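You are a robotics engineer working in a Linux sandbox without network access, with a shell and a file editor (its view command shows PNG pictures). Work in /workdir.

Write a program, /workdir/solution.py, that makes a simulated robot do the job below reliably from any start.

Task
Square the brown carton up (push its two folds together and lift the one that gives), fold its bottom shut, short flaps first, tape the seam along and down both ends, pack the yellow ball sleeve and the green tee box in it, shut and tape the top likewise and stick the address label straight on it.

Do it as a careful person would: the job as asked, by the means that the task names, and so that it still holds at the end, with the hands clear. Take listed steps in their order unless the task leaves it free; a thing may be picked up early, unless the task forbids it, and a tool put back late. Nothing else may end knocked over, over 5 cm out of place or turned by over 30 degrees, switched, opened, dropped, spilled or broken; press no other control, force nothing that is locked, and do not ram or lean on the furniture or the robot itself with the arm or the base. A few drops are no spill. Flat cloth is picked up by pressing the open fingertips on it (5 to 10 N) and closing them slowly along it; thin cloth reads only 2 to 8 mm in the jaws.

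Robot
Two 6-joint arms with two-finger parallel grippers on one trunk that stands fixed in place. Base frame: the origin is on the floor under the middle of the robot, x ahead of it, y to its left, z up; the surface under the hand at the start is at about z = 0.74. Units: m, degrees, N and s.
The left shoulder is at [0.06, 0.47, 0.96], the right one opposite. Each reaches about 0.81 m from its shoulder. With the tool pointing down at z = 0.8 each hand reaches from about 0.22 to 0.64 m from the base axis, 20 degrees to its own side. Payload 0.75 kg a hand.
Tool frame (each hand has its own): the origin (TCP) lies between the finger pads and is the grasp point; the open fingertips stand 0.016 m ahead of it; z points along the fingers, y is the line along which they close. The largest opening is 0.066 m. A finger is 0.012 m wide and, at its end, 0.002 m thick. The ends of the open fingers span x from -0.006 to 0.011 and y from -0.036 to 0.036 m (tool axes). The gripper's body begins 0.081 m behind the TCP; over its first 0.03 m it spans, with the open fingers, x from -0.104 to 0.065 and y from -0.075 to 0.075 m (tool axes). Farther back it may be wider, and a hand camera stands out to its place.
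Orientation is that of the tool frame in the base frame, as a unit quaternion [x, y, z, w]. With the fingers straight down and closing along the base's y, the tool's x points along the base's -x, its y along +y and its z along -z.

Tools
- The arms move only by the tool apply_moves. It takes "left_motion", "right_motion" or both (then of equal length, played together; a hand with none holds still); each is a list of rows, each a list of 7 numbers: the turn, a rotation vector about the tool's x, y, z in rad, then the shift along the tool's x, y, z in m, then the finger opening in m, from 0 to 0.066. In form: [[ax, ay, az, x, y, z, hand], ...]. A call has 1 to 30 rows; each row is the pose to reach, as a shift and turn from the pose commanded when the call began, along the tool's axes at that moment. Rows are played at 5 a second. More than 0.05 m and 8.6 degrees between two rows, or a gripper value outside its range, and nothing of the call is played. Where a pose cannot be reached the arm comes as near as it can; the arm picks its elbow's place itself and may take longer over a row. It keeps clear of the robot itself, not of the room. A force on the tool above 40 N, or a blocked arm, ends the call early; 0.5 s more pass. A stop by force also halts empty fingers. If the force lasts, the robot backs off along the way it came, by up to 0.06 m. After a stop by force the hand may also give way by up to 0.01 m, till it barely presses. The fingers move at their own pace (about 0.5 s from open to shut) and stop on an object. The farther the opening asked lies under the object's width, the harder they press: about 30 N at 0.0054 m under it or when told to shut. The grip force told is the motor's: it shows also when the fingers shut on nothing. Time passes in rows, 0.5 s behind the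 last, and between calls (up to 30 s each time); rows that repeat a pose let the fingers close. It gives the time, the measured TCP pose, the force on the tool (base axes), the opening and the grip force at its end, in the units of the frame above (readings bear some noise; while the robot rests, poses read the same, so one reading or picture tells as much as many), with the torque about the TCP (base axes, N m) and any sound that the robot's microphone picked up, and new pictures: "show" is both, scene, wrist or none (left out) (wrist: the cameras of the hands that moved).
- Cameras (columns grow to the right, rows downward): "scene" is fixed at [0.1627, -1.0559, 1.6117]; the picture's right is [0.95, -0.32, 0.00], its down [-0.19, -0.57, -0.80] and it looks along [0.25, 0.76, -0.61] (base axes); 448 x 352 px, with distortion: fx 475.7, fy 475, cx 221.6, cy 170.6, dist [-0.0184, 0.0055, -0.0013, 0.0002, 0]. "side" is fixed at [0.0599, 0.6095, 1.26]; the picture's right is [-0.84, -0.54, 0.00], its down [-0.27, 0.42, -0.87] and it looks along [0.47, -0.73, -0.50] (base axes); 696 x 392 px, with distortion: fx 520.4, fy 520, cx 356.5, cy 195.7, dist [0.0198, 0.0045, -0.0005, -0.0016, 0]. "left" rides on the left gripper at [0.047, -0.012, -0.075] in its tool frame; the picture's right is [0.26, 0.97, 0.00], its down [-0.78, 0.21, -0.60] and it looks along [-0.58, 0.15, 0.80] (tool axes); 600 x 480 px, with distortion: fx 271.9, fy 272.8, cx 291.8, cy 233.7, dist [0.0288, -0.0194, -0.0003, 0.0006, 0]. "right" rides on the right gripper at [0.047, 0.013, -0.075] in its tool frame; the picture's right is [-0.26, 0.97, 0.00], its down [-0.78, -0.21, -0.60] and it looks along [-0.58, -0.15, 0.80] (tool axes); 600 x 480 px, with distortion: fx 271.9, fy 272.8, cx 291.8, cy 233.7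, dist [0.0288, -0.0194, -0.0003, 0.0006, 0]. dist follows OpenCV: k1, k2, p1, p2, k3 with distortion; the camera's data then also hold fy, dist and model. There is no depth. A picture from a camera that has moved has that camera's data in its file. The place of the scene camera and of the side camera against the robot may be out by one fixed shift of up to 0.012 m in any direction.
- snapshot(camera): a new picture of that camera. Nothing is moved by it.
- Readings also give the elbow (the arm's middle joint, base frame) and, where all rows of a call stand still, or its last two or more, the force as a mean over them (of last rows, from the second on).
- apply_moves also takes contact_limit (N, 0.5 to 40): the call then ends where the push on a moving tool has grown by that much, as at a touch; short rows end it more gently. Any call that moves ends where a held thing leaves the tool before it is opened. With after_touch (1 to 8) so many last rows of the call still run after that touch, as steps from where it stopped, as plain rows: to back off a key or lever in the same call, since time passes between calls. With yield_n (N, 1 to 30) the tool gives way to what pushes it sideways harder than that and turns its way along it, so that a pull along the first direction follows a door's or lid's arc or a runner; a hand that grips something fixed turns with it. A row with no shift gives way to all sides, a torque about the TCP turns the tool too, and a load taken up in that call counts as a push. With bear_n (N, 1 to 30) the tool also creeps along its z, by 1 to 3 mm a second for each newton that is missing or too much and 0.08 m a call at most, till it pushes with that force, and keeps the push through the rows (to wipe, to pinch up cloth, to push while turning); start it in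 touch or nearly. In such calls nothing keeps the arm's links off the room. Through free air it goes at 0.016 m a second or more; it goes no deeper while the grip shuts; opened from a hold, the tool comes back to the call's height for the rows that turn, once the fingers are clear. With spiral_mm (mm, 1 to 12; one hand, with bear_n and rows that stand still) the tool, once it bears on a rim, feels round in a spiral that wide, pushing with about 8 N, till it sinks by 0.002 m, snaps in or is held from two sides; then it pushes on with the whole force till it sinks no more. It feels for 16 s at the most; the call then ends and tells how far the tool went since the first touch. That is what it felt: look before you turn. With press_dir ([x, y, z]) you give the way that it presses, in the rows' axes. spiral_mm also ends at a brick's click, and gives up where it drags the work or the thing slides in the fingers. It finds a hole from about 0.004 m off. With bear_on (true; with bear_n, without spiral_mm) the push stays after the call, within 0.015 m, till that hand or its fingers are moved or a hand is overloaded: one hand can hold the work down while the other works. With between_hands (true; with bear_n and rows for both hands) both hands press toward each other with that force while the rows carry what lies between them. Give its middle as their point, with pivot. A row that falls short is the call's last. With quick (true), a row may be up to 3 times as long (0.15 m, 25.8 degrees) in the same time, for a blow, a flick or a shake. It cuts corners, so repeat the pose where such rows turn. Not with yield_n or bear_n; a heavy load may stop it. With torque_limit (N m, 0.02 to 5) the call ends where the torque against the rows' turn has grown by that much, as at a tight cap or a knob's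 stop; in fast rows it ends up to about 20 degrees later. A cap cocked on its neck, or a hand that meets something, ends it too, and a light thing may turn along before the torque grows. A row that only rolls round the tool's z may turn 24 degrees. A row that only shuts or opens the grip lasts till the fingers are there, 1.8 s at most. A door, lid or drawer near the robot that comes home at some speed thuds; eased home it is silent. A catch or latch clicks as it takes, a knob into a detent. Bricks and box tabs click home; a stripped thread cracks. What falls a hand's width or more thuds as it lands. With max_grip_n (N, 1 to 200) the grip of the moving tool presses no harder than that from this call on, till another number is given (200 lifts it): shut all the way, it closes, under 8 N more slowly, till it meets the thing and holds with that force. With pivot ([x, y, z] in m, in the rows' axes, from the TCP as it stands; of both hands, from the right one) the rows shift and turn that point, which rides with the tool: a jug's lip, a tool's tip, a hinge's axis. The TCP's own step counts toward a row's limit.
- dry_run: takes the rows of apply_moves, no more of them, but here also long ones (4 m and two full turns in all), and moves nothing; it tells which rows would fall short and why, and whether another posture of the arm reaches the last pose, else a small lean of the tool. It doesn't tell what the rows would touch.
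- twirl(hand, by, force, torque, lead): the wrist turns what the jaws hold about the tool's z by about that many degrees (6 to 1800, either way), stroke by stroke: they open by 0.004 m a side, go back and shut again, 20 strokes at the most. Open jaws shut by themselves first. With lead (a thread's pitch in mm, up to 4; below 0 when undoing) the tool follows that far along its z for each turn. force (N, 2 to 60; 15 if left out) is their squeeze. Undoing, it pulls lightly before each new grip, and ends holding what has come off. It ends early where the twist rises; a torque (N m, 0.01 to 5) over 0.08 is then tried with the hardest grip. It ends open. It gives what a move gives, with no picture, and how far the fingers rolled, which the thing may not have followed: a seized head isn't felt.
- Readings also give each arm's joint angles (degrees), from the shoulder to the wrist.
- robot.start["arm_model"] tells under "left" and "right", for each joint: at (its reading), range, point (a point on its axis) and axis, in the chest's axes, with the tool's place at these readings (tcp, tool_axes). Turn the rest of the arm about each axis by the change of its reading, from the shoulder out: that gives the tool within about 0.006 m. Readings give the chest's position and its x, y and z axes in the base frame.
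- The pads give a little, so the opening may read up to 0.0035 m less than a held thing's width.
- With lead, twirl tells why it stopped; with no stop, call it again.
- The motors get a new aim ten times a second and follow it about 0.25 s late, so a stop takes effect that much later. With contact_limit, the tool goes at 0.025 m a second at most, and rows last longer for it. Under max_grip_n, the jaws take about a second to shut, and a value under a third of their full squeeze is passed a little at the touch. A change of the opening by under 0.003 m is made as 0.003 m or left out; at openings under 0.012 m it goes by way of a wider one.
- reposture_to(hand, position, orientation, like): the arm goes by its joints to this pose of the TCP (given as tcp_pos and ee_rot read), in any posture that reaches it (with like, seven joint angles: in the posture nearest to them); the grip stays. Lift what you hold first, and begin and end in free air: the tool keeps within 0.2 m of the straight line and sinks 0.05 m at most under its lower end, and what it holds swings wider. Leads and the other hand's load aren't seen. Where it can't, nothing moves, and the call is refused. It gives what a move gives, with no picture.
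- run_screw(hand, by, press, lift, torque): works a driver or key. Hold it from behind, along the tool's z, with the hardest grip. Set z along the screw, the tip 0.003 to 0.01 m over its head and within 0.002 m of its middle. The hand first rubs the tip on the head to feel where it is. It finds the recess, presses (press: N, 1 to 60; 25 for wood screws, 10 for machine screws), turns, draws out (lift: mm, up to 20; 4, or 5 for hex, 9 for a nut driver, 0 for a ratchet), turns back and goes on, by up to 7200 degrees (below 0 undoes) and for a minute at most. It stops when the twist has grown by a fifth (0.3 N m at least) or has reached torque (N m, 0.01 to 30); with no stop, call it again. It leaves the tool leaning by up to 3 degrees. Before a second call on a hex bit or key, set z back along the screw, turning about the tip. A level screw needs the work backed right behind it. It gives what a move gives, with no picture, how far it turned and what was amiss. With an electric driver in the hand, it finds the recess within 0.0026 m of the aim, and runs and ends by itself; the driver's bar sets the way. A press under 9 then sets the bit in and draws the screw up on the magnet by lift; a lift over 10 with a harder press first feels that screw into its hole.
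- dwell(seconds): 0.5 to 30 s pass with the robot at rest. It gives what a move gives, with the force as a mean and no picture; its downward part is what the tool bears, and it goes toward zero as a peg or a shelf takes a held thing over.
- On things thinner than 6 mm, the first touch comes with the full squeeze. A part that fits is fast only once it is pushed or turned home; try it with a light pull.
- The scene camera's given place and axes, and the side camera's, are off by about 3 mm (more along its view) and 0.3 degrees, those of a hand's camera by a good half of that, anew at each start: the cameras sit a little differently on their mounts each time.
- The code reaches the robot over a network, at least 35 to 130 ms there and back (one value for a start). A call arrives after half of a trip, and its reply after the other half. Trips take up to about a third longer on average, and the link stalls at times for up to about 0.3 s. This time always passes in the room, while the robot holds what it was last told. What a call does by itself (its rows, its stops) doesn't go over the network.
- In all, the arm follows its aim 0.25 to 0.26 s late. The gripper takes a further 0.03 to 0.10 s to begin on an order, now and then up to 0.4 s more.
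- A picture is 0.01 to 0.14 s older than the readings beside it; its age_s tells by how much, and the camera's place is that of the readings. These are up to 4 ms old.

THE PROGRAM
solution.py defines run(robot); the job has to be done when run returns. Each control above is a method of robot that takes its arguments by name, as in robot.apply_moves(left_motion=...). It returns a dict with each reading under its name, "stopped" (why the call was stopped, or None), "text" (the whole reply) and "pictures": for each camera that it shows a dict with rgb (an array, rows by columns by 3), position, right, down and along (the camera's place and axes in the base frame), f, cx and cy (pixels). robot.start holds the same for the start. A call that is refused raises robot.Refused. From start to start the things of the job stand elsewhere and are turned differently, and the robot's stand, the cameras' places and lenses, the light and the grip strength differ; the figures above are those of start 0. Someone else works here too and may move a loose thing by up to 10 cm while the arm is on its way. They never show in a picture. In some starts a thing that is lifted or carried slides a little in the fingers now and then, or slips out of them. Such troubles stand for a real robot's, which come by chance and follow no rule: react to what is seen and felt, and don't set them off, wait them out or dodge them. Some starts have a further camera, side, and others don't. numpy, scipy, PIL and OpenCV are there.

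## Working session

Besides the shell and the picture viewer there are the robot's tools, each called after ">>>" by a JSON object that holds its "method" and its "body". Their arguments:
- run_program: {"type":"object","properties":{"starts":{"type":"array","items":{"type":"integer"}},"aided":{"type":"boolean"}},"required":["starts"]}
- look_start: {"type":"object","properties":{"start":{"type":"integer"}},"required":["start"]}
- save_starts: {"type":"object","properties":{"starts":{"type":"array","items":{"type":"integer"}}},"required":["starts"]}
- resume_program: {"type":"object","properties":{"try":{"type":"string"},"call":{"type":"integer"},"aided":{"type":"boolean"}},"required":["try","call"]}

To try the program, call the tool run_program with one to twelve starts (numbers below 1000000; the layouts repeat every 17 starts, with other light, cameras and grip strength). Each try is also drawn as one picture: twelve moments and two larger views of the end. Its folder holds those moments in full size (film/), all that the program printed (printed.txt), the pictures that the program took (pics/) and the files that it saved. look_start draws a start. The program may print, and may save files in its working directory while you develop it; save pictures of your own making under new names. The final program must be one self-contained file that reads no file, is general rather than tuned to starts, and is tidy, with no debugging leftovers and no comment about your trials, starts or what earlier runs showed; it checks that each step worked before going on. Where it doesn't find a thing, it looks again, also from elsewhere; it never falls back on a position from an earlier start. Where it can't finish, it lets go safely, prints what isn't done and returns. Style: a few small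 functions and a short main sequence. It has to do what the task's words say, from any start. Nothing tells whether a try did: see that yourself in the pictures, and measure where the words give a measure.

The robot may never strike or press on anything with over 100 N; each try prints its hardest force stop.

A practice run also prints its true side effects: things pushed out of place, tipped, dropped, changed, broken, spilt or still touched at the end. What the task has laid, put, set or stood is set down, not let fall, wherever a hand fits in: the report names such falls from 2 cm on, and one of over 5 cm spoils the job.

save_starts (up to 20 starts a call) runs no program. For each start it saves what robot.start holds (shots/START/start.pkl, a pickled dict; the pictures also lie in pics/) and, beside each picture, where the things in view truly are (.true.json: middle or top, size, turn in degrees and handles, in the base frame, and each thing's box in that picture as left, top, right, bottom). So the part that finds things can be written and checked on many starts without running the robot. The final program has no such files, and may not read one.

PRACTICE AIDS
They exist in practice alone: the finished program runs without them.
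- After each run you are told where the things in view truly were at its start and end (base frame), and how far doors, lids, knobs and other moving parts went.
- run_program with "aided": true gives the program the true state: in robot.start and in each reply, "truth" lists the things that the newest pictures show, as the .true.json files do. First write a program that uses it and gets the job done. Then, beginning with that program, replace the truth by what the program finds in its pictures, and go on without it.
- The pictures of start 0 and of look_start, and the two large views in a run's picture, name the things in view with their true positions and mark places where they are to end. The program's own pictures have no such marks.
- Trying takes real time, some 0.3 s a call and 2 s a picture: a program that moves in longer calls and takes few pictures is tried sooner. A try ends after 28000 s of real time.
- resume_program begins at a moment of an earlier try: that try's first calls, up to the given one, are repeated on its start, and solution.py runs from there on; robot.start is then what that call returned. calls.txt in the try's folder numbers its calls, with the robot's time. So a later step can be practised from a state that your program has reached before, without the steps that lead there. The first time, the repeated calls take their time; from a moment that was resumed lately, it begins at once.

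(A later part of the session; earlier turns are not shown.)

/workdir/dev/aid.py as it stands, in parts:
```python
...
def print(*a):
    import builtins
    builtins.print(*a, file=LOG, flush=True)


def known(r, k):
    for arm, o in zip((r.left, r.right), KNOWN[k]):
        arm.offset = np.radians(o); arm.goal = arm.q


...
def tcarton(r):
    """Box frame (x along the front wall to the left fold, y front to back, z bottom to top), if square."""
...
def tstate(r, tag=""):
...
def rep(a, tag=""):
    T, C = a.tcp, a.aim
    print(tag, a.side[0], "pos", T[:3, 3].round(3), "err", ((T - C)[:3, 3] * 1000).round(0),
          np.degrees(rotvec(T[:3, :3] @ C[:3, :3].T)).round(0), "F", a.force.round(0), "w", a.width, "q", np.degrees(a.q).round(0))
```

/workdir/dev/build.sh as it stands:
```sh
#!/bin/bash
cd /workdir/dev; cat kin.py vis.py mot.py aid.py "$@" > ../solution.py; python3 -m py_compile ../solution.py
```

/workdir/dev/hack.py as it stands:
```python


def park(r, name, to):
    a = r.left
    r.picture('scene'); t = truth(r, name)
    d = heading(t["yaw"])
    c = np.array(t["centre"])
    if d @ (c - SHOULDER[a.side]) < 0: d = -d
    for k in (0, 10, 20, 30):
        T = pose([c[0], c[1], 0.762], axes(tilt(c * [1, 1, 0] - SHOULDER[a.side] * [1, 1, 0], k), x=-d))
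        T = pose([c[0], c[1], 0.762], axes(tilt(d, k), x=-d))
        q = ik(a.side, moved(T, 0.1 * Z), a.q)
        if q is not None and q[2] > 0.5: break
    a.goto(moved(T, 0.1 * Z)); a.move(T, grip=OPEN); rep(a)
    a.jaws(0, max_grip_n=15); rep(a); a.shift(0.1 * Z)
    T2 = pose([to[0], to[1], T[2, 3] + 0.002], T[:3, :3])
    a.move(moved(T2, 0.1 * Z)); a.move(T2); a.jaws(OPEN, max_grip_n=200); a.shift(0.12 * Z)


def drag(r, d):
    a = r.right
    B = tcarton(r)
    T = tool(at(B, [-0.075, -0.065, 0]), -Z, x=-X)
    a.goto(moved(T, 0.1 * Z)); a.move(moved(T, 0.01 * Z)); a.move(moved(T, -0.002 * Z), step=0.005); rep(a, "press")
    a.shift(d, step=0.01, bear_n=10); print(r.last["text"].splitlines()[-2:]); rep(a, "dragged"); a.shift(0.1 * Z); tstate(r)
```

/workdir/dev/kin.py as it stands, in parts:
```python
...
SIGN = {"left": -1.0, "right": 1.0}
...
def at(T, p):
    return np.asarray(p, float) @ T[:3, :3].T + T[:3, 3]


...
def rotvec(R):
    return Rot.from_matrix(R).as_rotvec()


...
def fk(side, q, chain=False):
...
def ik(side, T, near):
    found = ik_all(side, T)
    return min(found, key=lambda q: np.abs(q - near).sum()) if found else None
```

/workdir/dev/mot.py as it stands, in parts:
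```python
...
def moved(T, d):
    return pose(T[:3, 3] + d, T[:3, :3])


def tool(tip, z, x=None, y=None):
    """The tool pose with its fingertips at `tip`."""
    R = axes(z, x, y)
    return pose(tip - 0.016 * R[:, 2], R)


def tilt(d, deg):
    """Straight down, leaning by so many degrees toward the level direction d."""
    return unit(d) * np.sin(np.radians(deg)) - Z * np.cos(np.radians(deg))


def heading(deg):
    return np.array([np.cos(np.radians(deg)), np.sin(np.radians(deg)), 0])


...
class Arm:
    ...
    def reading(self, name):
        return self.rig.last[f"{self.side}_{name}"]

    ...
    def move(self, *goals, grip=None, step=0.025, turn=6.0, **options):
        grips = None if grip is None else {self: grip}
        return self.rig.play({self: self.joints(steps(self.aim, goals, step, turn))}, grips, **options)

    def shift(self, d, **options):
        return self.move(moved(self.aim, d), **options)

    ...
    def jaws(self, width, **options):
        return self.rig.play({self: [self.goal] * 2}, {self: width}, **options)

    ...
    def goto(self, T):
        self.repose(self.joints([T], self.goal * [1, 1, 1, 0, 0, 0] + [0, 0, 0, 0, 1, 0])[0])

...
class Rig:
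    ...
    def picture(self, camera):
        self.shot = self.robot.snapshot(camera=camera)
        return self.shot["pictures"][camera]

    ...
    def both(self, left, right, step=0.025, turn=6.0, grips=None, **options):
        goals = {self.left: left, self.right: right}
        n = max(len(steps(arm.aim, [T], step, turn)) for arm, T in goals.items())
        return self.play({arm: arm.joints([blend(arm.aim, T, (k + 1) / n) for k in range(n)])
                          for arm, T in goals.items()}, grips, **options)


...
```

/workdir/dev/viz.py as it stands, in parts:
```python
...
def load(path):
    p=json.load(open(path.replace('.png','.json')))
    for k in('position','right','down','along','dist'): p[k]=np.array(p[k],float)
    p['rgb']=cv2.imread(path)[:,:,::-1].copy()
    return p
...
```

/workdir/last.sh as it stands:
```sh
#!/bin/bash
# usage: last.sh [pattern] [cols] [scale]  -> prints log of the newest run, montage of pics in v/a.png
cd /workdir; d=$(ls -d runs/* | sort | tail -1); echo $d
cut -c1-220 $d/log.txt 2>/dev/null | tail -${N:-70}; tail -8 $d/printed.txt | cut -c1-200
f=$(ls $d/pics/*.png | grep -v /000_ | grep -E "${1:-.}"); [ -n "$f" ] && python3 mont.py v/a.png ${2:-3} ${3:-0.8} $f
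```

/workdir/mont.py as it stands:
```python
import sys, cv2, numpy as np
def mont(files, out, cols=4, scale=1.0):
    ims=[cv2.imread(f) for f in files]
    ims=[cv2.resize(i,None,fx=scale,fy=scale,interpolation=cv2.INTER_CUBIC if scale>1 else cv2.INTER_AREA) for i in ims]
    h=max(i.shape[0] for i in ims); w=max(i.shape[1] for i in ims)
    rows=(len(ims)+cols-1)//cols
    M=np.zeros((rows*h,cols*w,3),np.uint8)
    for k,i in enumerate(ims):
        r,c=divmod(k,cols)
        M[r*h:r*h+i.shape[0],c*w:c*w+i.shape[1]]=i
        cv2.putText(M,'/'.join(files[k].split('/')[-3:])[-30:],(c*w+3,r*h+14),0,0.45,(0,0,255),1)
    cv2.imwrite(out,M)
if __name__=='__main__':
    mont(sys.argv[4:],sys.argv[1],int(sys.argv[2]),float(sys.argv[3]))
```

>>> {"method": "run_program", "body": {"starts": [13], "aided": true}}

```text
start 13: the program ran to its end; ended at 136 s after 80 calls; force stops 0; side effects: none; picture: runs/017_start13/film.png
truly, at the start (base frame, m): brown carton middle [0.48, -0.225, 0.742], turned -90.0 degrees; yellow ball sleeve middle [0.494, 0.112, 0.763], turned -171.0 degrees; brown carton inside top [0.435, -0.225, 0.818], turned -90.0 degrees; green tee box middle [0.455, -0.009, 0.755], turned 73.0 degrees; address label middle [0.601, 0.03, 0.815], turned -90.0 degrees; brown carton back bottom flap middle [0.391, -0.375, 0.751], turned to 0.0 degrees (shut 90.0, open 0.0); brown carton front bottom flap middle [0.391, -0.225, 0.742], turned to 0.0 degrees (shut 90.0, open 0.0); brown carton left bottom flap middle [0.395, -0.195, 0.748], turned to 0.0 degrees (shut 90.0, open 0.0); brown carton right bottom flap middle [0.395, -0.405, 0.744], turned to -0.0 degrees (shut 90.0, open 0.0); brown carton back wall middle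 [0.48, -0.375, 0.751], turned to 178.0 degrees (shut 90.0, open 0.0); brown carton left wall middle [0.48, -0.195, 0.748], turned to 2.0 degrees (shut 90.0, open 0.0); brown carton right wall middle [0.48, -0.405, 0.744], turned to 2.0 degrees (shut 90.0, open 0.0); brown carton back top flap middle [0.569, -0.375, 0.751], turned to 0.0 degrees (shut 90.0, open 0.0); brown carton left top flap middle [0.565, -0.195, 0.748], turned to 0.0 degrees (shut 90.0, open 0.0); brown carton front top flap middle [0.569, -0.225, 0.742], turned to 0.0 degrees (shut 90.0, open 0.0); brown carton right top flap middle [0.565, -0.405, 0.744], turned to -0.0 degrees (shut 90.0, open 0.0)
truly, at the end (base frame, m): brown carton middle [0.436, -0.094, 0.742], turned -96.0 degrees; yellow ball sleeve middle [0.479, 0.276, 0.763], turned -172.0 degrees; brown carton inside top [0.391, -0.09, 0.819], turned -96.0 degrees; green tee box middle [0.35, 0.292, 0.755], turned 73.0 degrees; address label middle [0.601, 0.03, 0.815], turned -90.0 degrees; brown carton left wall middle [0.441, -0.043, 0.797], turned to 43.3 degrees (shut 90.0, open 0.0); brown carton right wall middle [0.419, -0.254, 0.794], turned to 43.3 degrees (shut 90.0, open 0.0); brown carton left bottom flap middle [0.357, -0.034, 0.796], turned to 0.0 degrees (shut 90.0, open 0.0); brown carton left top flap middle [0.526, -0.052, 0.796], turned to 1.5 degrees (shut 90.0, open 0.0); brown carton right bottom flap middle [0.335, -0.245, 0.793], turned to -0.0 degrees (shut 90.0, open 0.0); brown carton right top flap middle [0.504, -0.263, 0.794], turned to -0.0 degrees (shut 90.0, open 0.0); brown carton back wall middle [0.424, -0.203, 0.849], turned to 136.7 degrees (shut 90.0, open 0.0); brown carton front bottom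 flap middle [0.348, -0.085, 0.742], turned to 0.8 degrees (shut 90.0, open 0.0); brown carton back bottom flap middle [0.336, -0.193, 0.848], turned to 0.0 degrees (shut 90.0, open 0.0); brown carton back top flap middle [0.513, -0.212, 0.849], turned to 0.0 degrees (shut 90.0, open 0.0); label feeder middle [0.636, 0.03, 0.777], turned -90.0 degrees
truly, parts that move: brown carton back bottom flap turns from 90 (shut) to 0 (open) degrees: 0 at the start, 0 to 0 on the way, 0 at the end; brown carton front bottom flap turns from 90 (shut) to 0 (open) degrees: 0 at the start, 0 to 0.9 on the way, 0.8 at the end; brown carton left bottom flap turns from 90 (shut) to 0 (open) degrees: 0 at the start, 0 to 0 on the way, 0 at the end; brown carton right bottom flap turns from 90 (shut) to 0 (open) degrees: -0 at the start, -0 to -0 on the way, -0 at the end; brown carton back wall turns from 90 (shut) to 0 (open) degrees: 178 at the start, 79.3 to 178 on the way, 136.7 at the end; brown carton left wall turns from 90 (shut) to 0 (open) degrees: 2 at the start, 2 to 100.7 on the way, 43.3 at the end; brown carton right wall turns from 90 (shut) to 0 (open) degrees: 2 at the start, 2 to 100.7 on the way, 43.3 at the end; brown carton back top flap turns from 90 (shut) to 0 (open) degrees: 0 at the start, 0 to 0 on the way, 0 at the end
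```

```bash
cd /workdir; N=32 ./last.sh side 3 0.8
```

```text
runs/017_start13
['chest position: [-0.0001, -0.0, 0.96]', 'chest axes: [[1.0, 0.0, 0.0001], [0.0, 1.0, 0.0], [-0.0001, 0.0, 1.0]]']
dragged r pos [ 0.422 -0.167  0.769] err [12. -7.  2.] [ 0. -1. -0.] F [-1. -5.  8.] w 0.0661 q [40. 39. 90. -1. 51. 41.]
 t=37 walls  2.0  2.0 | bot LRFB    0    0    0    0 | top    0    0    0    0 [0.437, -0.098, 0.742] -97.0 0
 l pos [0.451 0.024 0.752] err [ 0. -1.  1.] [-0. -0.  0.] F [-4.  3.  1.] w 0.0 q [  37.   55.   75. -117.  -43.  -16.]
 r pos [ 0.402 -0.378  0.759] err [-0.  0.  1.] [ 0.  0. -0.] F [-6. -2.  8.] w 0.0659 q [  -5.   30.  125.   63.   44. -143.]
 l pos [0.451 0.016 0.751] err [1. 1. 1.] [-0. -0.  0.] F [-5.  4.  2.] w 0.0 q [  38.   55.   74. -117.  -43.  -14.]
 r pos [ 0.407 -0.378  0.759] err [  3. -15.   1.] [-0.  0. -2.] F [-9. -9. 15.] w 0.0644 q [  -5.   30.  125.   64.   43. -142.]
 t=48 walls  2.0  2.0 | bot LRFB    0    0    0    0 | top    0    0    0    0 [0.436, -0.098, 0.742] -97.0 0
 l pos [0.465 0.017 0.751] err [18. 22.  0.] [ 1. -0.  2.] F [-16.  25.  15.] w 0.0 q [  37.   57.   70. -121.  -44.  -10.]
 r pos [ 0.418 -0.36   0.759] err [ 10. -28.   2.] [-1. -1. -3.] F [ -5. -17.  13.] w 0.0661 q [  -2.   31.  124.   67.   41. -140.]
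 t=50 walls  2.0  2.0 | bot LRFB    0    0    0    0 | top    0    0    0    0 [0.442, -0.095, 0.742] -101.0 0
3 t=52 walls  2.8  2.8 | bot LRFB    0    0    0    0 | top    0    0    0    0 [0.442, -0.095, 0.742] -101.0 0
6 t=53 walls  5.4  5.4 | bot LRFB    0    0    0    0 | top    0    0    0    0 [0.442, -0.095, 0.742] -101.0 0
10 t=54 walls  9.6  9.6 | bot LRFB    0    0    0    0 | top    0    0    0    0 [0.442, -0.095, 0.742] -101.0 0
20 t=56 walls 20.1 20.1 | bot LRFB    0    0    0    0 | top    0    0    0    0 [0.442, -0.095, 0.742] -101.0 0
 l pos [0.466 0.017 0.751] err [18. 22.  0.] [ 1. -0.  2.] F [-13.  22.  13.] w 0.0 q [  37.   57.   70. -121.  -44.  -10.]
 r pos [ 0.415 -0.35   0.807] err [  6. -27.  -2.] [-1. -1. -2.] F [ -4. -15.   0.] w 0.0661 q [   0.   22.  124.   59.   44. -129.]
35 t=57 walls 23.1 23.1 | bot LRFB    0    0    0    0 | top    0    0    0    0 [0.436, -0.087, 0.75] -100.0 4
 l pos [0.459 0.025 0.751] err [ 8.  8. -1.] [ 0. -0.  1.] F [ 6. -1. -4.] w 0.0 q [  36.   55.   74. -118.  -43.  -14.]
 r pos [ 0.411 -0.334  0.839] err [ 3. -8. -1.] [-0.  0. -1.] F [-0. -4. -4.] w 0.0661 q [   2.   17.  124.   55.   47. -122.]
90 t=63 walls 83.6 83.6 | bot LRFB    0    0    0    0 | top    0    0    0    0 [0.436, -0.086, 0.743] -101.0 1
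 r pos [ 0.432 -0.221  0.906] err [10. -4. 13.] [ 1. -1. -2.] F [-3. -4. 15.] w 0.0659 q [ 20.  14. 112.  51.  45. -96.]
released t=67 walls 28.3 28.3 | bot LRFB    0    0    1    0 | top    0    0    0    0 [0.429, -0.093, 0.743] -100.0 0
10 s t=78 walls 28.2 28.2 | bot LRFB    0    0    1    0 | top    0    0    0    0 [0.429, -0.094, 0.744] -100.0 1
105 t=90 walls 100.7 100.7 | bot LRFB    0    0    1    0 | top    6    0    0    0 [0.435, -0.091, 0.746] -101.0 3
 r pos [ 0.438 -0.188  0.905] err [12. -5. 17.] [ 2. -0. -3.] F [-5. -9. 19.] w 0.0661 q [ 24.  17. 108.  51.  43. -91.]
released t=95 walls 42.5 42.5 | bot LRFB    0    0    1    0 | top    1    0    0    0 [0.43, -0.094, 0.745] -100.0 2
10 s t=106 walls 42.4 42.4 | bot LRFB    0    0    1    0 | top    1    0    0    0 [0.43, -0.095, 0.746] -100.0 2
115 t=120 walls 58.3 58.3 | bot LRFB    0    0    1    0 | top    6    0   -1    0 [0.444, -0.074, 0.809] -97.0 34
 r pos [ 0.44  -0.175  0.883] err [ 11. -14.   3.] [-0. -1. -2.] F [ -6. -10.   6.] w 0.0661 q [ 26.  20. 107.  50.  41. -92.]
released t=126 walls 43.3 43.3 | bot LRFB    0    0    1    0 | top    2    0   -1    0 [0.436, -0.094, 0.742] -96.0 0
10 s t=136 walls 43.3 43.3 | bot LRFB    0    0    1    0 | top    2    0   -1    0 [0.436, -0.094, 0.742] -96.0 0
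```

View /workdir/v/a.png

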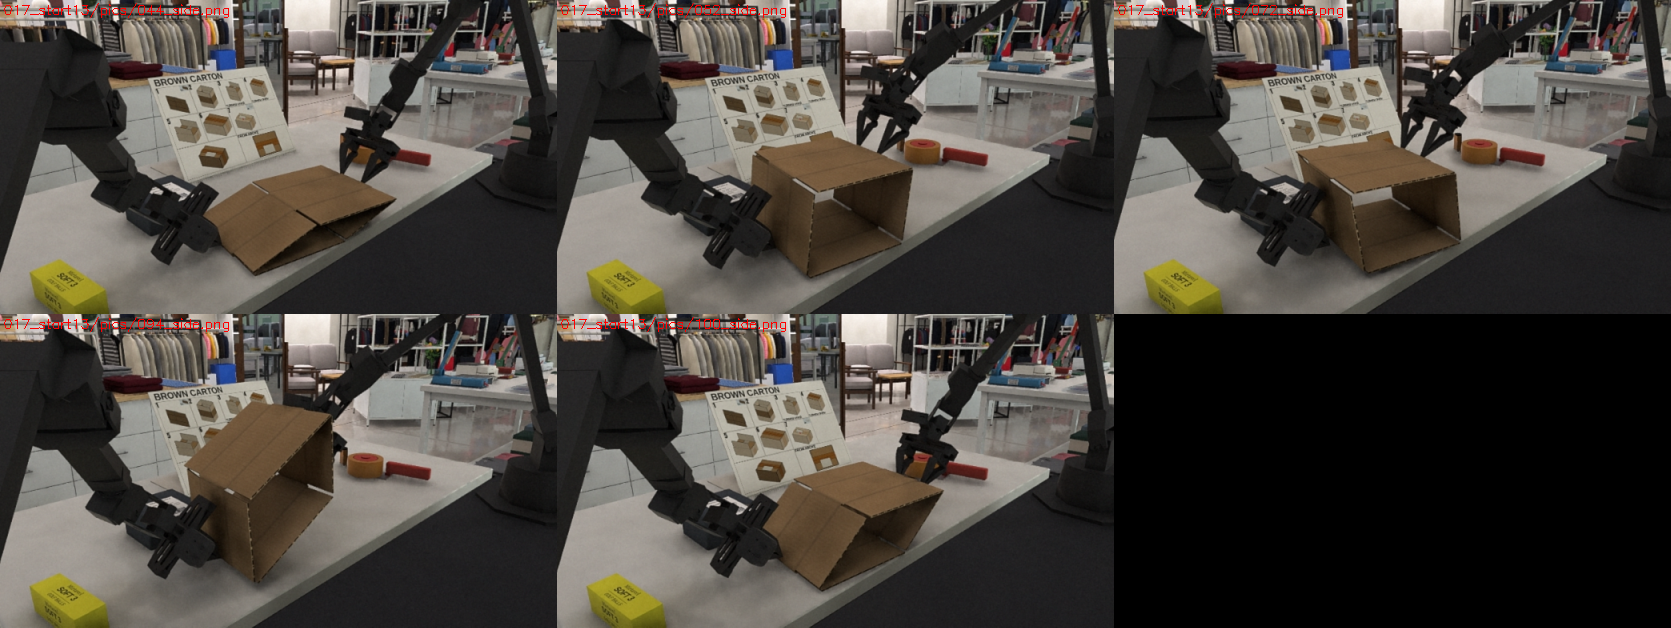

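```bash
cd /workdir/dev
cat >> hack.py <<'EOF'


def look(r, tag=""):
    r.picture("side"); r.last["truth"] = r.shot["truth"]; tstate(r, tag)


def wall(r):
    return [t["now"] for t in r.last["truth"] if t["name"] in ("brown carton left wall", "brown carton right wall")][0]


def square(r, top):
    le, ri = r.left, r.right
    kl, kr = 45, 38
    B = tcarton(r)
    L, H = B[:3, 0], B[:3, 2]
    hinge = at(B, [-0.105, -0.075, 0]); fold = at(B, [0.105, -0.075, 0])
    TL = tool(fold + 0.008 * L - 0.002 * Z, tilt(-L, kl), H)
    def TR(th, off=0.0, down=0.0):
        t = np.radians(th)
        return tool(hinge + 0.15 * (-L * np.cos(t) + Z * np.sin(t)) + (off - 0.005) * L + (0.002 - down) * Z, tilt(L, kr), -L)
    le.goto(moved(TL, 0.12 * Z)); ri.goto(moved(TR(0, -0.012), 0.12 * Z)); le.jaws(0)
    r.both(moved(TL, 0.02 * Z), moved(TR(0, -0.012), 0.02 * Z))
    r.both(moved(TL, -0.002 * Z), TR(0, -0.012), step=0.005)
    r.both(moved(le.aim, -0.03 * L), TR(0, 0.035), step=0.005); tstate(r)
    ri.move(*[TR(th, 0.035) for th in (3, 6, 10, 20)], step=0.005); tstate(r, 20)
    r.both(moved(TL, -0.02 * L), TR(40, 0.025, 0.005), step=0.01); tstate(r, 40)
    r.both(moved(TL, -0.012 * L), TR(60, 0.018, 0.007), step=0.01); tstate(r, 60)
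    ri.move(TR(70, 0.014, 0.007), TR(80, 0.01, 0.007), TR(88, 0.008, 0.007), step=0.01); tstate(r, 88); rep(ri)
    le.shift(0.04 * L + 0.02 * Z); le.shift(0.1 * L + 0.15 * Z)
    for th in range(100, top + 1, 10):
        ri.move(TR(th, 0.004, 0.006), step=0.01); tstate(r, th); rep(ri)
    r.picture("side")
    ri.move(*[TR(th, 0, 0.0) for th in range(top, 89, -10)], step=0.01); tstate(r, "back")
    ri.shift(0.03 * Z); look(r, "released")
EOF
cat > e3.py <<'EOF'

def run(robot):
    r = Rig(robot); known(r, 13)
    le, ri = r.left, r.right
    park(r, "green tee box", [0.36, 0.29]); park(r, "yellow ball sleeve", [0.48, 0.27])
    drag(r, np.array([-0.08, 0.12, 0]))
    square(r, 150)
EOF
./build.sh hack.py e3.py
```

```text
(no output)
```

>>> {"method": "run_program", "body": {"starts": [13], "aided": true}}

```text
start 13: the program ran to its end; ended at 73 s after 45 calls; force stops 1, the hardest at 44 N; side effects: none; picture: runs/018_start13/film.png
truly, at the start (base frame, m): brown carton middle [0.48, -0.225, 0.742], turned -90.0 degrees; yellow ball sleeve middle [0.494, 0.112, 0.763], turned -171.0 degrees; brown carton inside top [0.435, -0.225, 0.818], turned -90.0 degrees; green tee box middle [0.455, -0.009, 0.755], turned 73.0 degrees; address label middle [0.601, 0.03, 0.815], turned -90.0 degrees; brown carton back bottom flap middle [0.391, -0.375, 0.751], turned to 0.0 degrees (shut 90.0, open 0.0); brown carton front bottom flap middle [0.391, -0.225, 0.742], turned to 0.0 degrees (shut 90.0, open 0.0); brown carton left bottom flap middle [0.395, -0.195, 0.748], turned to 0.0 degrees (shut 90.0, open 0.0); brown carton right bottom flap middle [0.395, -0.405, 0.744], turned to -0.0 degrees (shut 90.0, open 0.0); brown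 carton back wall middle [0.48, -0.375, 0.751], turned to 178.0 degrees (shut 90.0, open 0.0); brown carton left wall middle [0.48, -0.195, 0.748], turned to 2.0 degrees (shut 90.0, open 0.0); brown carton right wall middle [0.48, -0.405, 0.744], turned to 2.0 degrees (shut 90.0, open 0.0); brown carton back top flap middle [0.569, -0.375, 0.751], turned to 0.0 degrees (shut 90.0, open 0.0); brown carton left top flap middle [0.565, -0.195, 0.748], turned to 0.0 degrees (shut 90.0, open 0.0); brown carton front top flap middle [0.569, -0.225, 0.742], turned to 0.0 degrees (shut 90.0, open 0.0); brown carton right top flap middle [0.565, -0.405, 0.744], turned to -0.0 degrees (shut 90.0, open 0.0)
truly, at the end (base frame, m): brown carton middle [0.417, 0.055, 0.777], turned -76.0 degrees; yellow ball sleeve middle [0.554, 0.137, 0.763], turned -170.0 degrees; brown carton inside top [0.38, 0.019, 0.85], turned -76.0 degrees; green tee box middle [0.35, 0.291, 0.755], turned 73.0 degrees; address label middle [0.601, 0.03, 0.815], turned -90.0 degrees; brown carton left wall middle [0.412, 0.078, 0.823], turned to 24.4 degrees (shut 90.0, open 0.0); brown carton left top flap middle [0.494, 0.099, 0.823], turned to -0.8 degrees (shut 90.0, open 0.0); brown carton left bottom flap middle [0.329, 0.057, 0.823], turned to -1.0 degrees (shut 90.0, open 0.0); brown carton front top flap middle [0.503, 0.077, 0.778], turned to 1.2 degrees (shut 90.0, open 0.0); brown carton back bottom flap middle [0.368, -0.113, 0.793], turned to -0.1 degrees (shut 90.0, open 0.0); brown carton front bottom flap middle [0.331, 0.033, 0.778], turned to 1.2 degrees (shut 90.0, open 0.0); brown carton back wall middle [0.454, -0.091, 0.793], turned to 155.6 degrees (shut 90.0, open 0.0); brown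 carton right bottom flap middle [0.378, -0.134, 0.748], turned to 1.2 degrees (shut 90.0, open 0.0); brown carton right wall middle [0.46, -0.114, 0.748], turned to 24.4 degrees (shut 90.0, open 0.0); brown carton back top flap middle [0.54, -0.069, 0.794], turned to -1.2 degrees (shut 90.0, open 0.0); brown carton right top flap middle [0.542, -0.093, 0.748], turned to 0.5 degrees (shut 90.0, open 0.0)
truly, parts that move: brown carton back bottom flap turns from 90 (shut) to 0 (open) degrees: 0 at the start, -0.1 to 0 on the way, -0.1 at the end; brown carton front bottom flap turns from 90 (shut) to 0 (open) degrees: 0 at the start, 0 to 2 on the way, 1.2 at the end; brown carton left bottom flap turns from 90 (shut) to 0 (open) degrees: 0 at the start, -1 to 0 on the way, -1 at the end; brown carton right bottom flap turns from 90 (shut) to 0 (open) degrees: -0 at the start, -0.1 to 1.2 on the way, 1.2 at the end; brown carton back wall turns from 90 (shut) to 0 (open) degrees: 178 at the start, 94.2 to 178 on the way, 155.6 at the end; brown carton left wall turns from 90 (shut) to 0 (open) degrees: 2 at the start, 2 to 85.8 on the way, 24.4 at the end; brown carton right wall turns from 90 (shut) to 0 (open) degrees: 2 at the start, 2 to 85.8 on the way, 24.4 at the end; brown carton back top flap turns from 90 (shut) to 0 (open) degrees: 0 at the start, -1.2 to 0 on the way, -1.2 at the end
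```

```bash
cd /workdir; N=22 ./last.sh side 3 0.8; tail -2 runs/018*/calls.txt
```

```text
runs/018_start13
dragged r pos [ 0.417 -0.186  0.769] err [17. -6.  2.] [ 0. -2. -0.] F [-0. -5. 16.] w 0.0661 q [39. 36. 95. -1. 47. 40.]
 t=36 walls  2.0  2.0 | bot LRFB    0    0    0    0 | top    0    0    0    0 [0.415, -0.109, 0.742] -90.0 0
 t=49 walls  2.3  2.3 | bot LRFB    0    0    0    0 | top    0    0    0    0 [0.429, -0.108, 0.742] -95.0 0
20 t=52 walls 21.5 21.5 | bot LRFB    0    0    0    0 | top    0    0    0    0 [0.429, -0.109, 0.742] -96.0 0
40 t=54 walls 39.6 39.6 | bot LRFB    0    0    0    0 | top    0    0    0    0 [0.426, -0.103, 0.742] -95.0 0
60 t=55 walls 58.6 58.6 | bot LRFB    0    0    1    0 | top    0    0    0    0 [0.421, -0.1, 0.743] -95.0 1
88 t=57 walls 85.8 85.8 | bot LRFB    0    0    1    0 | top    0    0    0    0 [0.418, -0.103, 0.743] -95.0 1
 r pos [ 0.42  -0.233  0.905] err [ 7. -6.  5.] [ 0. -0. -2.] F [-1. -3.  6.] w 0.0657 q [  18.   14.  112.   49.   50. -101.]
100 t=62 walls 29.9 29.9 | bot LRFB   -1    0    2    0 | top   -1    0    3    0 [0.436, 0.035, 0.778] -83.0 18
 r pos [ 0.413 -0.199  0.9  ] err [-0.  0.  1.] [-0.  0. -0.] F [-3. -2.  1.] w 0.0661 q [ 23.  16. 110.  48.  49. -98.]
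110 t=63 walls 29.9 29.9 | bot LRFB   -1    0    2    0 | top   -1    0    3    0 [0.436, 0.035, 0.778] -83.0 18
 r pos [ 0.414 -0.174  0.893] err [0. 0. 1.] [ 0. -0. -0.] F [-3. -2.  1.] w 0.0661 q [ 26.  18. 108.  50.  46. -96.]
120 t=64 walls 29.9 29.9 | bot LRFB   -1    0    2    0 | top   -1    0    3    0 [0.436, 0.035, 0.778] -83.0 18
 r pos [ 0.415 -0.151  0.882] err [ 1. -0.  1.] [ 0. -0. -0.] F [-4. -3.  2.] w 0.0661 q [ 29.  21. 106.  50.  44. -95.]
130 t=65 walls 26.2 26.2 | bot LRFB   -1    0    2    0 | top   -1    0    2    0 [0.43, 0.043, 0.777] -81.0 17
 r pos [ 0.415 -0.129  0.868] err [ 1. -1.  2.] [ 0. -0. -0.] F [-4. -2.  1.] w 0.0661 q [ 32.  24. 104.  51.  42. -94.]
140 t=66 walls 18.7 18.7 | bot LRFB   -1    0    2    0 | top   -1    0    2    0 [0.419, 0.055, 0.776] -78.0 17
 r pos [ 0.416 -0.112  0.85 ] err [ 1. -1.  2.] [ 0.  0. -1.] F [-3. -4.  2.] w 0.0661 q [ 34.  28. 101.  53.  40. -94.]
150 t=67 walls 24.3 24.3 | bot LRFB   -1    1    1    0 | top   -1    0    1   -1 [0.417, 0.055, 0.779] -76.0 21
 r pos [ 0.416 -0.095  0.828] err [ 1. -0.  1.] [-0. -0. -0.] F [-4. -3.  2.] w 0.0661 q [ 35.  32.  99.  54.  37. -95.]
back t=72 walls 24.4 24.4 | bot LRFB   -1    1    1    0 | top   -1    0    1   -1 [0.417, 0.055, 0.777] -76.0 20
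released t=73 walls 24.4 24.4 | bot LRFB   -1    1    1    0 | top   -1    0    1   -1 [0.417, 0.055, 0.777] -76.0 20
44 72.8 s apply_moves
45 72.8 s snapshot
```

```bash
cd /workdir/dev; sed -n '20,26p' ../runs/017_start13/calls.txt; python3 - <<'EOF'
s=open('hack.py').read()
a=s.index("    ri.move(TR(70, 0.014")
s=s[:a]+'''    ri.move(TR(70, 0.014, 0.008), TR(80, 0.012, 0.011), TR(90, 0.012, 0.014), TR(94, 0.008, 0.015), step=0.01); tstate(r, 94); rep(ri); rep(le)
    le.shift(0.02 * L + 0.01 * Z, step=0.005); tstate(r, "left off"); rep(ri); le.shift(0.12 * L + 0.15 * Z)
    for th in range(100, top + 1, 10):
        ri.move(TR(th, 0.004, 0.014 if th < 125 else 0.006), step=0.01); tstate(r, th); rep(ri)
    r.picture("side")
    ri.move(*[TR(th, 0, 0.0) for th in range(top, 89, -10)], step=0.01); tstate(r, "back")
    ri.shift(0.03 * Z); look(r, "released")
'''
s=s.replace("    kl, kr = 45, 38\n    B = tcarton(r)","    kl, kr = 45, 38\n    look(r); B = tcarton(r)")
open('hack.py','w').write(s)
EOF
cat > e3.py <<'EOF'

def run(robot):
    r = Rig(robot); known(r, 13)
    square(r, 150)
EOF
./build.sh hack.py e3.py
```

```text
20 30.4 s apply_moves
21 31.5 s apply_moves
22 35.3 s apply_moves
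23 36.6 s apply_moves
24 39.9 s reposture_to
25 42.7 s reposture_to
26 44.0 s apply_moves
```

>>> {"method": "resume_program", "body": {"try": "runs/017_start13", "call": 23, "aided": true}}

```text
start 13: the program ran to its end; ended at 74 s after 23 calls; force stops 0; side effects: none; picture: runs/019_start13/film.png
truly, at the start (base frame, m): brown carton middle [0.48, -0.225, 0.742], turned -90.0 degrees; yellow ball sleeve middle [0.494, 0.112, 0.763], turned -171.0 degrees; brown carton inside top [0.435, -0.225, 0.818], turned -90.0 degrees; green tee box middle [0.455, -0.009, 0.755], turned 73.0 degrees; address label middle [0.601, 0.03, 0.815], turned -90.0 degrees; brown carton back bottom flap middle [0.391, -0.375, 0.751], turned to 0.0 degrees (shut 90.0, open 0.0); brown carton front bottom flap middle [0.391, -0.225, 0.742], turned to 0.0 degrees (shut 90.0, open 0.0); brown carton left bottom flap middle [0.395, -0.195, 0.748], turned to 0.0 degrees (shut 90.0, open 0.0); brown carton right bottom flap middle [0.395, -0.405, 0.744], turned to -0.0 degrees (shut 90.0, open 0.0); brown carton back wall middle [0.48, -0.375, 0.751], turned to 178.0 degrees (shut 90.0, open 0.0); brown carton left wall middle [0.48, -0.195, 0.748], turned to 2.0 degrees (shut 90.0, open 0.0); brown carton right wall middle [0.48, -0.405, 0.744], turned to 2.0 degrees (shut 90.0, open 0.0); brown carton back top flap middle [0.569, -0.375, 0.751], turned to 0.0 degrees (shut 90.0, open 0.0); brown carton left top flap middle [0.565, -0.195, 0.748], turned to 0.0 degrees (shut 90.0, open 0.0); brown carton front top flap middle [0.569, -0.225, 0.742], turned to 0.0 degrees (shut 90.0, open 0.0); brown carton right top flap middle [0.565, -0.405, 0.744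], turned to -0.0 degrees (shut 90.0, open 0.0)
truly, at the end (base frame, m): brown carton middle [0.426, 0.091, 0.742], turned -117.0 degrees; yellow ball sleeve middle [0.479, 0.276, 0.763], turned -172.0 degrees; brown carton inside top [0.386, 0.111, 0.818], turned -117.0 degrees; green tee box middle [0.35, 0.292, 0.755], turned 74.0 degrees; address label middle [0.602, 0.032, 0.815], turned -93.0 degrees; brown carton left wall middle [0.452, 0.143, 0.803], turned to 50.4 degrees (shut 90.0, open 0.0); brown carton left bottom flap middle [0.377, 0.182, 0.803], turned to -0.0 degrees (shut 90.0, open 0.0); brown carton left top flap middle [0.528, 0.104, 0.802], turned to 1.1 degrees (shut 90.0, open 0.0); brown carton back wall middle [0.382, 0.006, 0.861], turned to 129.6 degrees (shut 90.0, open 0.0); brown carton right top flap middle [0.431, -0.085, 0.801], turned to 1.1 degrees (shut 90.0, open 0.0); brown carton back bottom flap middle [0.303, 0.046, 0.861], turned to 0.0 degrees (shut 90.0, open 0.0); brown carton back top flap middle [0.461, -0.035, 0.861], turned to -0.4 degrees (shut 90.0, open 0.0); brown carton front bottom flap middle [0.347, 0.131, 0.742], turned to 0.8 degrees (shut 90.0, open 0.0); brown carton front top flap middle [0.505, 0.05, 0.742], turned to 0.1 degrees (shut 90.0, open 0.0); brown carton right wall middle [0.355, -0.047, 0.8], turned to 50.4 degrees (shut 90.0, open 0.0); label feeder middle [0.636, 0.03, 0.777], turned -90.0 degrees
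truly, parts that move: brown carton back bottom flap turns from 90 (shut) to 0 (open) degrees: 0 at the start, 0 to 0 on the way, 0 at the end; brown carton front bottom flap turns from 90 (shut) to 0 (open) degrees: 0 at the start, 0 to 0.8 on the way, 0.8 at the end; brown carton left bottom flap turns from 90 (shut) to 0 (open) degrees: 0 at the start, 0 to 0 on the way, -0 at the end; brown carton right bottom flap turns from 90 (shut) to 0 (open) degrees: -0 at the start, -0 to -0 on the way, -0 at the end; brown carton back wall turns from 90 (shut) to 0 (open) degrees: 178 at the start, 69.3 to 178 on the way, 129.6 at the end; brown carton left wall turns from 90 (shut) to 0 (open) degrees: 2 at the start, 2 to 110.7 on the way, 50.4 at the end; brown carton right wall turns from 90 (shut) to 0 (open) degrees: 2 at the start, 2 to 110.7 on the way, 50.4 at the end; brown carton back top flap turns from 90 (shut) to 0 (open) degrees: 0 at the start, -0.4 to 0 on the way, -0.4 at the end
```

```bash
cd /workdir; N=26 ./last.sh side 3 0.8; tail -2 $(ls -d runs/* | tail -1)/calls.txt
```

```text
runs/019_start13
 t=37 walls  2.0  2.0 | bot LRFB    0    0    0    0 | top    0    0    0    0 [0.437, -0.098, 0.742] -97.0 0
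 t=50 walls  2.0  2.0 | bot LRFB    0    0    0    0 | top    0    0    0    0 [0.442, -0.094, 0.742] -101.0 0
20 t=53 walls 20.1 20.1 | bot LRFB    0    0    0    0 | top    0    0    0    0 [0.442, -0.095, 0.742] -101.0 0
40 t=54 walls 38.8 38.8 | bot LRFB    0    0    0    0 | top    0    0    0    0 [0.441, -0.091, 0.742] -101.0 0
60 t=56 walls 57.1 57.1 | bot LRFB    0    0    1    0 | top    0    0    0    0 [0.44, -0.089, 0.742] -101.0 1
94 t=58 walls 91.9 91.9 | bot LRFB    0    0    1    0 | top   11    0    0    0 [0.439, -0.089, 0.743] -101.0 1
 r pos [ 0.436 -0.203  0.907] err [12. -4. 15.] [ 1. -1. -2.] F [-1. -4. 15.] w 0.0661 q [ 22.  15. 110.  51.  44. -93.]
 l pos [0.461 0.025 0.749] err [11. 12. -3.] [ 0. -0.  1.] F [ 4.  1. -5.] w 0.0 q [  36.   56.   73. -118.  -43.  -14.]
left off t=60 walls 91.7 91.7 | bot LRFB    0    0    1    0 | top    4    0    0    0 [0.438, -0.088, 0.742] -100.0 0
 r pos [ 0.436 -0.201  0.907] err [12. -2. 15.] [ 1. -1. -2.] F [-0. -3. 14.] w 0.0659 q [ 22.  15. 110.  51.  44. -93.]
100 t=63 walls 95.8 95.8 | bot LRFB    0    0    1    0 | top   10    0    0    0 [0.438, -0.088, 0.742] -100.0 0
 r pos [ 0.438 -0.191  0.906] err [12. -3. 15.] [ 2. -1. -3.] F [ 0. -3. 14.] w 0.0659 q [ 23.  16. 109.  51.  43. -92.]
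110 t=64 walls 110.7 110.7 | bot LRFB    0    0    1    0 | top    6    0    0    0 [0.424, -0.085, 0.742] -106.0 0
 r pos [ 0.431 -0.165  0.886] err [ 3. -3.  2.] [ 0. -0. -1.] F [-3. -3.  1.] w 0.0659 q [ 27.  20. 107.  50.  41. -91.]
120 t=65 walls 66.2 66.2 | bot LRFB    0    0    1    0 | top    1    2    0    0 [0.419, 0.054, 0.742] -122.0 0
 r pos [ 0.431 -0.139  0.875] err [ 0. -0.  1.] [-0.  0.  0.] F [-3. -3.  0.] w 0.0661 q [ 30.  23. 104.  50.  40. -89.]
130 t=66 walls 64.9 64.9 | bot LRFB    0    0    1    0 | top    1    2    0    0 [0.421, 0.072, 0.742] -120.0 0
 r pos [ 0.435 -0.119  0.867] err [ 1. -1.  1.] [-0. -0. -0.] F [-3. -2.  2.] w 0.0661 q [ 32.  26. 100.  49.  38. -86.]
140 t=68 walls 64.3 64.3 | bot LRFB    0    0    1    0 | top    1    2    0    0 [0.424, 0.084, 0.742] -118.0 0
 r pos [ 0.437 -0.1    0.849] err [ 1. -0.  1.] [ 0.  0. -0.] F [-4. -4.  2.] w 0.0661 q [ 34.  30.  98.  51.  37. -87.]
150 t=69 walls 63.6 63.6 | bot LRFB    0    0    1    0 | top    1    1    0    0 [0.425, 0.091, 0.742] -117.0 0
 r pos [ 0.44  -0.086  0.828] err [ 2. -2.  1.] [ 0.  0. -0.] F [-4. -3.  1.] w 0.0661 q [ 36.  34.  95.  53.  35. -88.]
back t=74 walls 50.4 50.4 | bot LRFB    0    -    1    0 | top    1    1    0    0 [0.426, 0.091, 0.742] -117.0 0
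released t=74 walls 50.4 50.4 | bot LRFB    0    -    1    0 | top    1    1    0    0 [0.426, 0.091, 0.742] -117.0 0
45 74.4 s apply_moves
46 74.5 s snapshot
```

```bash
cd /workdir/dev; cat >> aid.py <<'EOF'


DATA = []
_play = Rig.play


def _logged(self, paths, grips=None, **o):
    why = _play(self, paths, grips, **o)
    if not why and "bear_n" not in o:
        for a in paths:
            DATA.append(dict(side=a.side, qc=ik(a.side, a.sent, a.q), q=a.q - a.offset, F=a.force, M=np.array(a.reading("ft_torque")), way=a.way, load=a.load))
        import pickle; pickle.dump(DATA, open("data.pkl", "wb"))
    return why


Rig.play = _logged
EOF
cat > e3.py <<'EOF'

def run(robot):
    r = Rig(robot); known(r, 13)
    le, ri = r.left, r.right
    # press on the table and on each other to learn the joints' stiffness
    for a, p in ((le, [0.40, 0.12, 0.74]), (ri, [0.42, -0.42, 0.74])):
        for k, hd in ((0, 0), (40, 70 * SIGN[a.side]), (40, -10)):
            T = tool(np.array(p), tilt(heading(hd), k), x=Z if False else -heading(hd))
            a.goto(moved(T, 0.08 * Z)); a.jaws(0); a.move(moved(T, 0.005 * Z))
            a.move(moved(T, -0.007 * Z))
            for d in (X, -X, Y, -Y):
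                a.move(moved(T, -0.007 * Z + 0.012 * d))
            a.move(moved(T, 0.08 * Z))
EOF
./build.sh hack.py e3.py
```

```text
(no output)
```

>>> {"method": "resume_program", "body": {"try": "runs/017_start13", "call": 23, "aided": true}}

```text
start 13: the program ran to its end; ended at 97 s after 54 calls; force stops 11, the hardest at 58 N; side effects: none; picture: runs/020_start13/film.png
truly, at the start (base frame, m): brown carton middle [0.48, -0.225, 0.742], turned -90.0 degrees; yellow ball sleeve middle [0.494, 0.112, 0.763], turned -171.0 degrees; brown carton inside top [0.435, -0.225, 0.818], turned -90.0 degrees; green tee box middle [0.455, -0.009, 0.755], turned 73.0 degrees; address label middle [0.601, 0.03, 0.815], turned -90.0 degrees; brown carton back bottom flap middle [0.391, -0.375, 0.751], turned to 0.0 degrees (shut 90.0, open 0.0); brown carton front bottom flap middle [0.391, -0.225, 0.742], turned to 0.0 degrees (shut 90.0, open 0.0); brown carton left bottom flap middle [0.395, -0.195, 0.748], turned to 0.0 degrees (shut 90.0, open 0.0); brown carton right bottom flap middle [0.395, -0.405, 0.744], turned to -0.0 degrees (shut 90.0, open 0.0); brown carton back wall middle [0.48, -0.375, 0.751], turned to 178.0 degrees (shut 90.0, open 0.0); brown carton left wall middle [0.48, -0.195, 0.748], turned to 2.0 degrees (shut 90.0, open 0.0); brown carton right wall middle [0.48, -0.405, 0.744], turned to 2.0 degrees (shut 90.0, open 0.0); brown carton back top flap middle [0.569, -0.375, 0.751], turned to 0.0 degrees (shut 90.0, open 0.0); brown carton left top flap middle [0.565, -0.195, 0.748], turned to 0.0 degrees (shut 90.0, open 0.0); brown carton front top flap middle [0.569, -0.225, 0.742], turned to 0.0 degrees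 (shut 90.0, open 0.0); brown carton right top flap middle [0.565, -0.405, 0.744], turned to -0.0 degrees (shut 90.0, open 0.0)
truly, at the end (base frame, m): brown carton middle [0.437, -0.098, 0.742], turned -97.0 degrees; yellow ball sleeve middle [0.479, 0.276, 0.763], turned -172.0 degrees; brown carton inside top [0.392, -0.093, 0.818], turned -97.0 degrees; green tee box middle [0.35, 0.292, 0.755], turned 73.0 degrees; address label middle [0.601, 0.03, 0.815], turned -90.0 degrees; brown carton right wall middle [0.416, -0.277, 0.744], turned to 2.0 degrees (shut 90.0, open 0.0); brown carton right top flap middle [0.5, -0.287, 0.744], turned to -0.0 degrees (shut 90.0, open 0.0); brown carton back wall middle [0.419, -0.247, 0.751], turned to 178.0 degrees (shut 90.0, open 0.0); brown carton right bottom flap middle [0.331, -0.267, 0.744], turned to -0.0 degrees (shut 90.0, open 0.0); brown carton back top flap middle [0.507, -0.257, 0.751], turned to 0.0 degrees (shut 90.0, open 0.0); brown carton left bottom flap middle [0.356, -0.058, 0.748], turned to 0.0 degrees (shut 90.0, open 0.0); brown carton back bottom flap middle [0.331, -0.236, 0.751], turned to 0.0 degrees (shut 90.0, open 0.0); brown carton left wall middle [0.44, -0.068, 0.748], turned to 2.0 degrees (shut 90.0, open 0.0); brown carton front bottom flap middle [0.348, -0.088, 0.742], turned to 0.0 degrees (shut 90.0, open 0.0); red tape gun middle [0.524, -0.626, 0.769], turned 10.0 degrees; brown carton left top flap middle [0.524, -0.078, 0.748], turned to 0.0 degrees (shut 90.0, open 0.0)
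truly, parts that move: brown carton back bottom flap turns from 90 (shut) to 0 (open) degrees: 0 at the start, 0 to 0 on the way, 0 at the end; brown carton front bottom flap turns from 90 (shut) to 0 (open) degrees: 0 at the start, 0 to 0 on the way, 0 at the end; brown carton left bottom flap turns from 90 (shut) to 0 (open) degrees: 0 at the start, 0 to 0 on the way, 0 at the end; brown carton right bottom flap turns from 90 (shut) to 0 (open) degrees: -0 at the start, -0 to -0 on the way, -0 at the end; brown carton back wall turns from 90 (shut) to 0 (open) degrees: 178 at the start, 178 to 178 on the way, 178 at the end; brown carton left wall turns from 90 (shut) to 0 (open) degrees: 2 at the start, 2 to 2 on the way, 2 at the end; brown carton right wall turns from 90 (shut) to 0 (open) degrees: 2 at the start, 2 to 2 on the way, 2 at the end; brown carton back top flap turns from 90 (shut) to 0 (open) degrees: 0 at the start, 0 to 0 on the way, 0 at the end
```

```bash
cd /workdir/dev; cat > t6.py <<'EOF'
import pickle,sys,glob
exec(open('kin.py').read())
np.set_printoptions(suppress=True,linewidth=200,precision=3)
D=sum([pickle.load(open(f,'rb')) for f in sys.argv[1:]],[])
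def jac(side,q):
    T=fk(side,q); J=np.zeros((6,6))
    for i in range(6):
        U=fk(side,q+1e-5*np.eye(6)[i]); J[:3,i]=(U-T)[:3,3]/1e-5; J[3:,i]=rotvec(U[:3,:3]@T[:3,:3].T)/1e-5
    return J
def grav(side,q):
    def e(q):
        T,el,w=fk(side,q,True); return 9.8*np.array([el[2],w[2],T[2,3]-0.09*T[2,2]])
    return np.array([e(q)-e(q+1e-4*u) for u in np.eye(6)])/1e-4
for j in range(6):
    A=[];b=[]
    for d in D:
        if d['qc'] is None: continue
        tau=jac(d['side'],d['q']).T@np.r_[d['F'],d['M']]
        g=grav(d['side'],d['q'])[j]@[1.1,.9,.9]
        A.append([tau[j],g,1]); b.append(np.degrees(d['q']-d['qc'])[j])
    A=np.array(A);b=np.array(b); x=np.linalg.lstsq(A,b,rcond=None)[0]
    print(j,x,'rms',(A@x-b).std().round(3),'range',b.std().round(2),len(b))
EOF
python3 t6.py $(ls -d ../runs/* | tail -1)/data.pkl
```

```text
0 [0.74  0.    0.012] rms 0.319 range 0.62 37
1 [0.291 0.061 0.191] rms 0.536 range 0.96 37
2 [ 0.297  0.157 -0.325] rms 0.245 range 0.64 37
3 [0.649 0.098 0.035] rms 0.66 range 0.7 37
4 [0.23  0.068 0.042] rms 0.372 range 0.51 37
5 [ 0.43   0.    -0.075] rms 0.669 range 0.67 37
```

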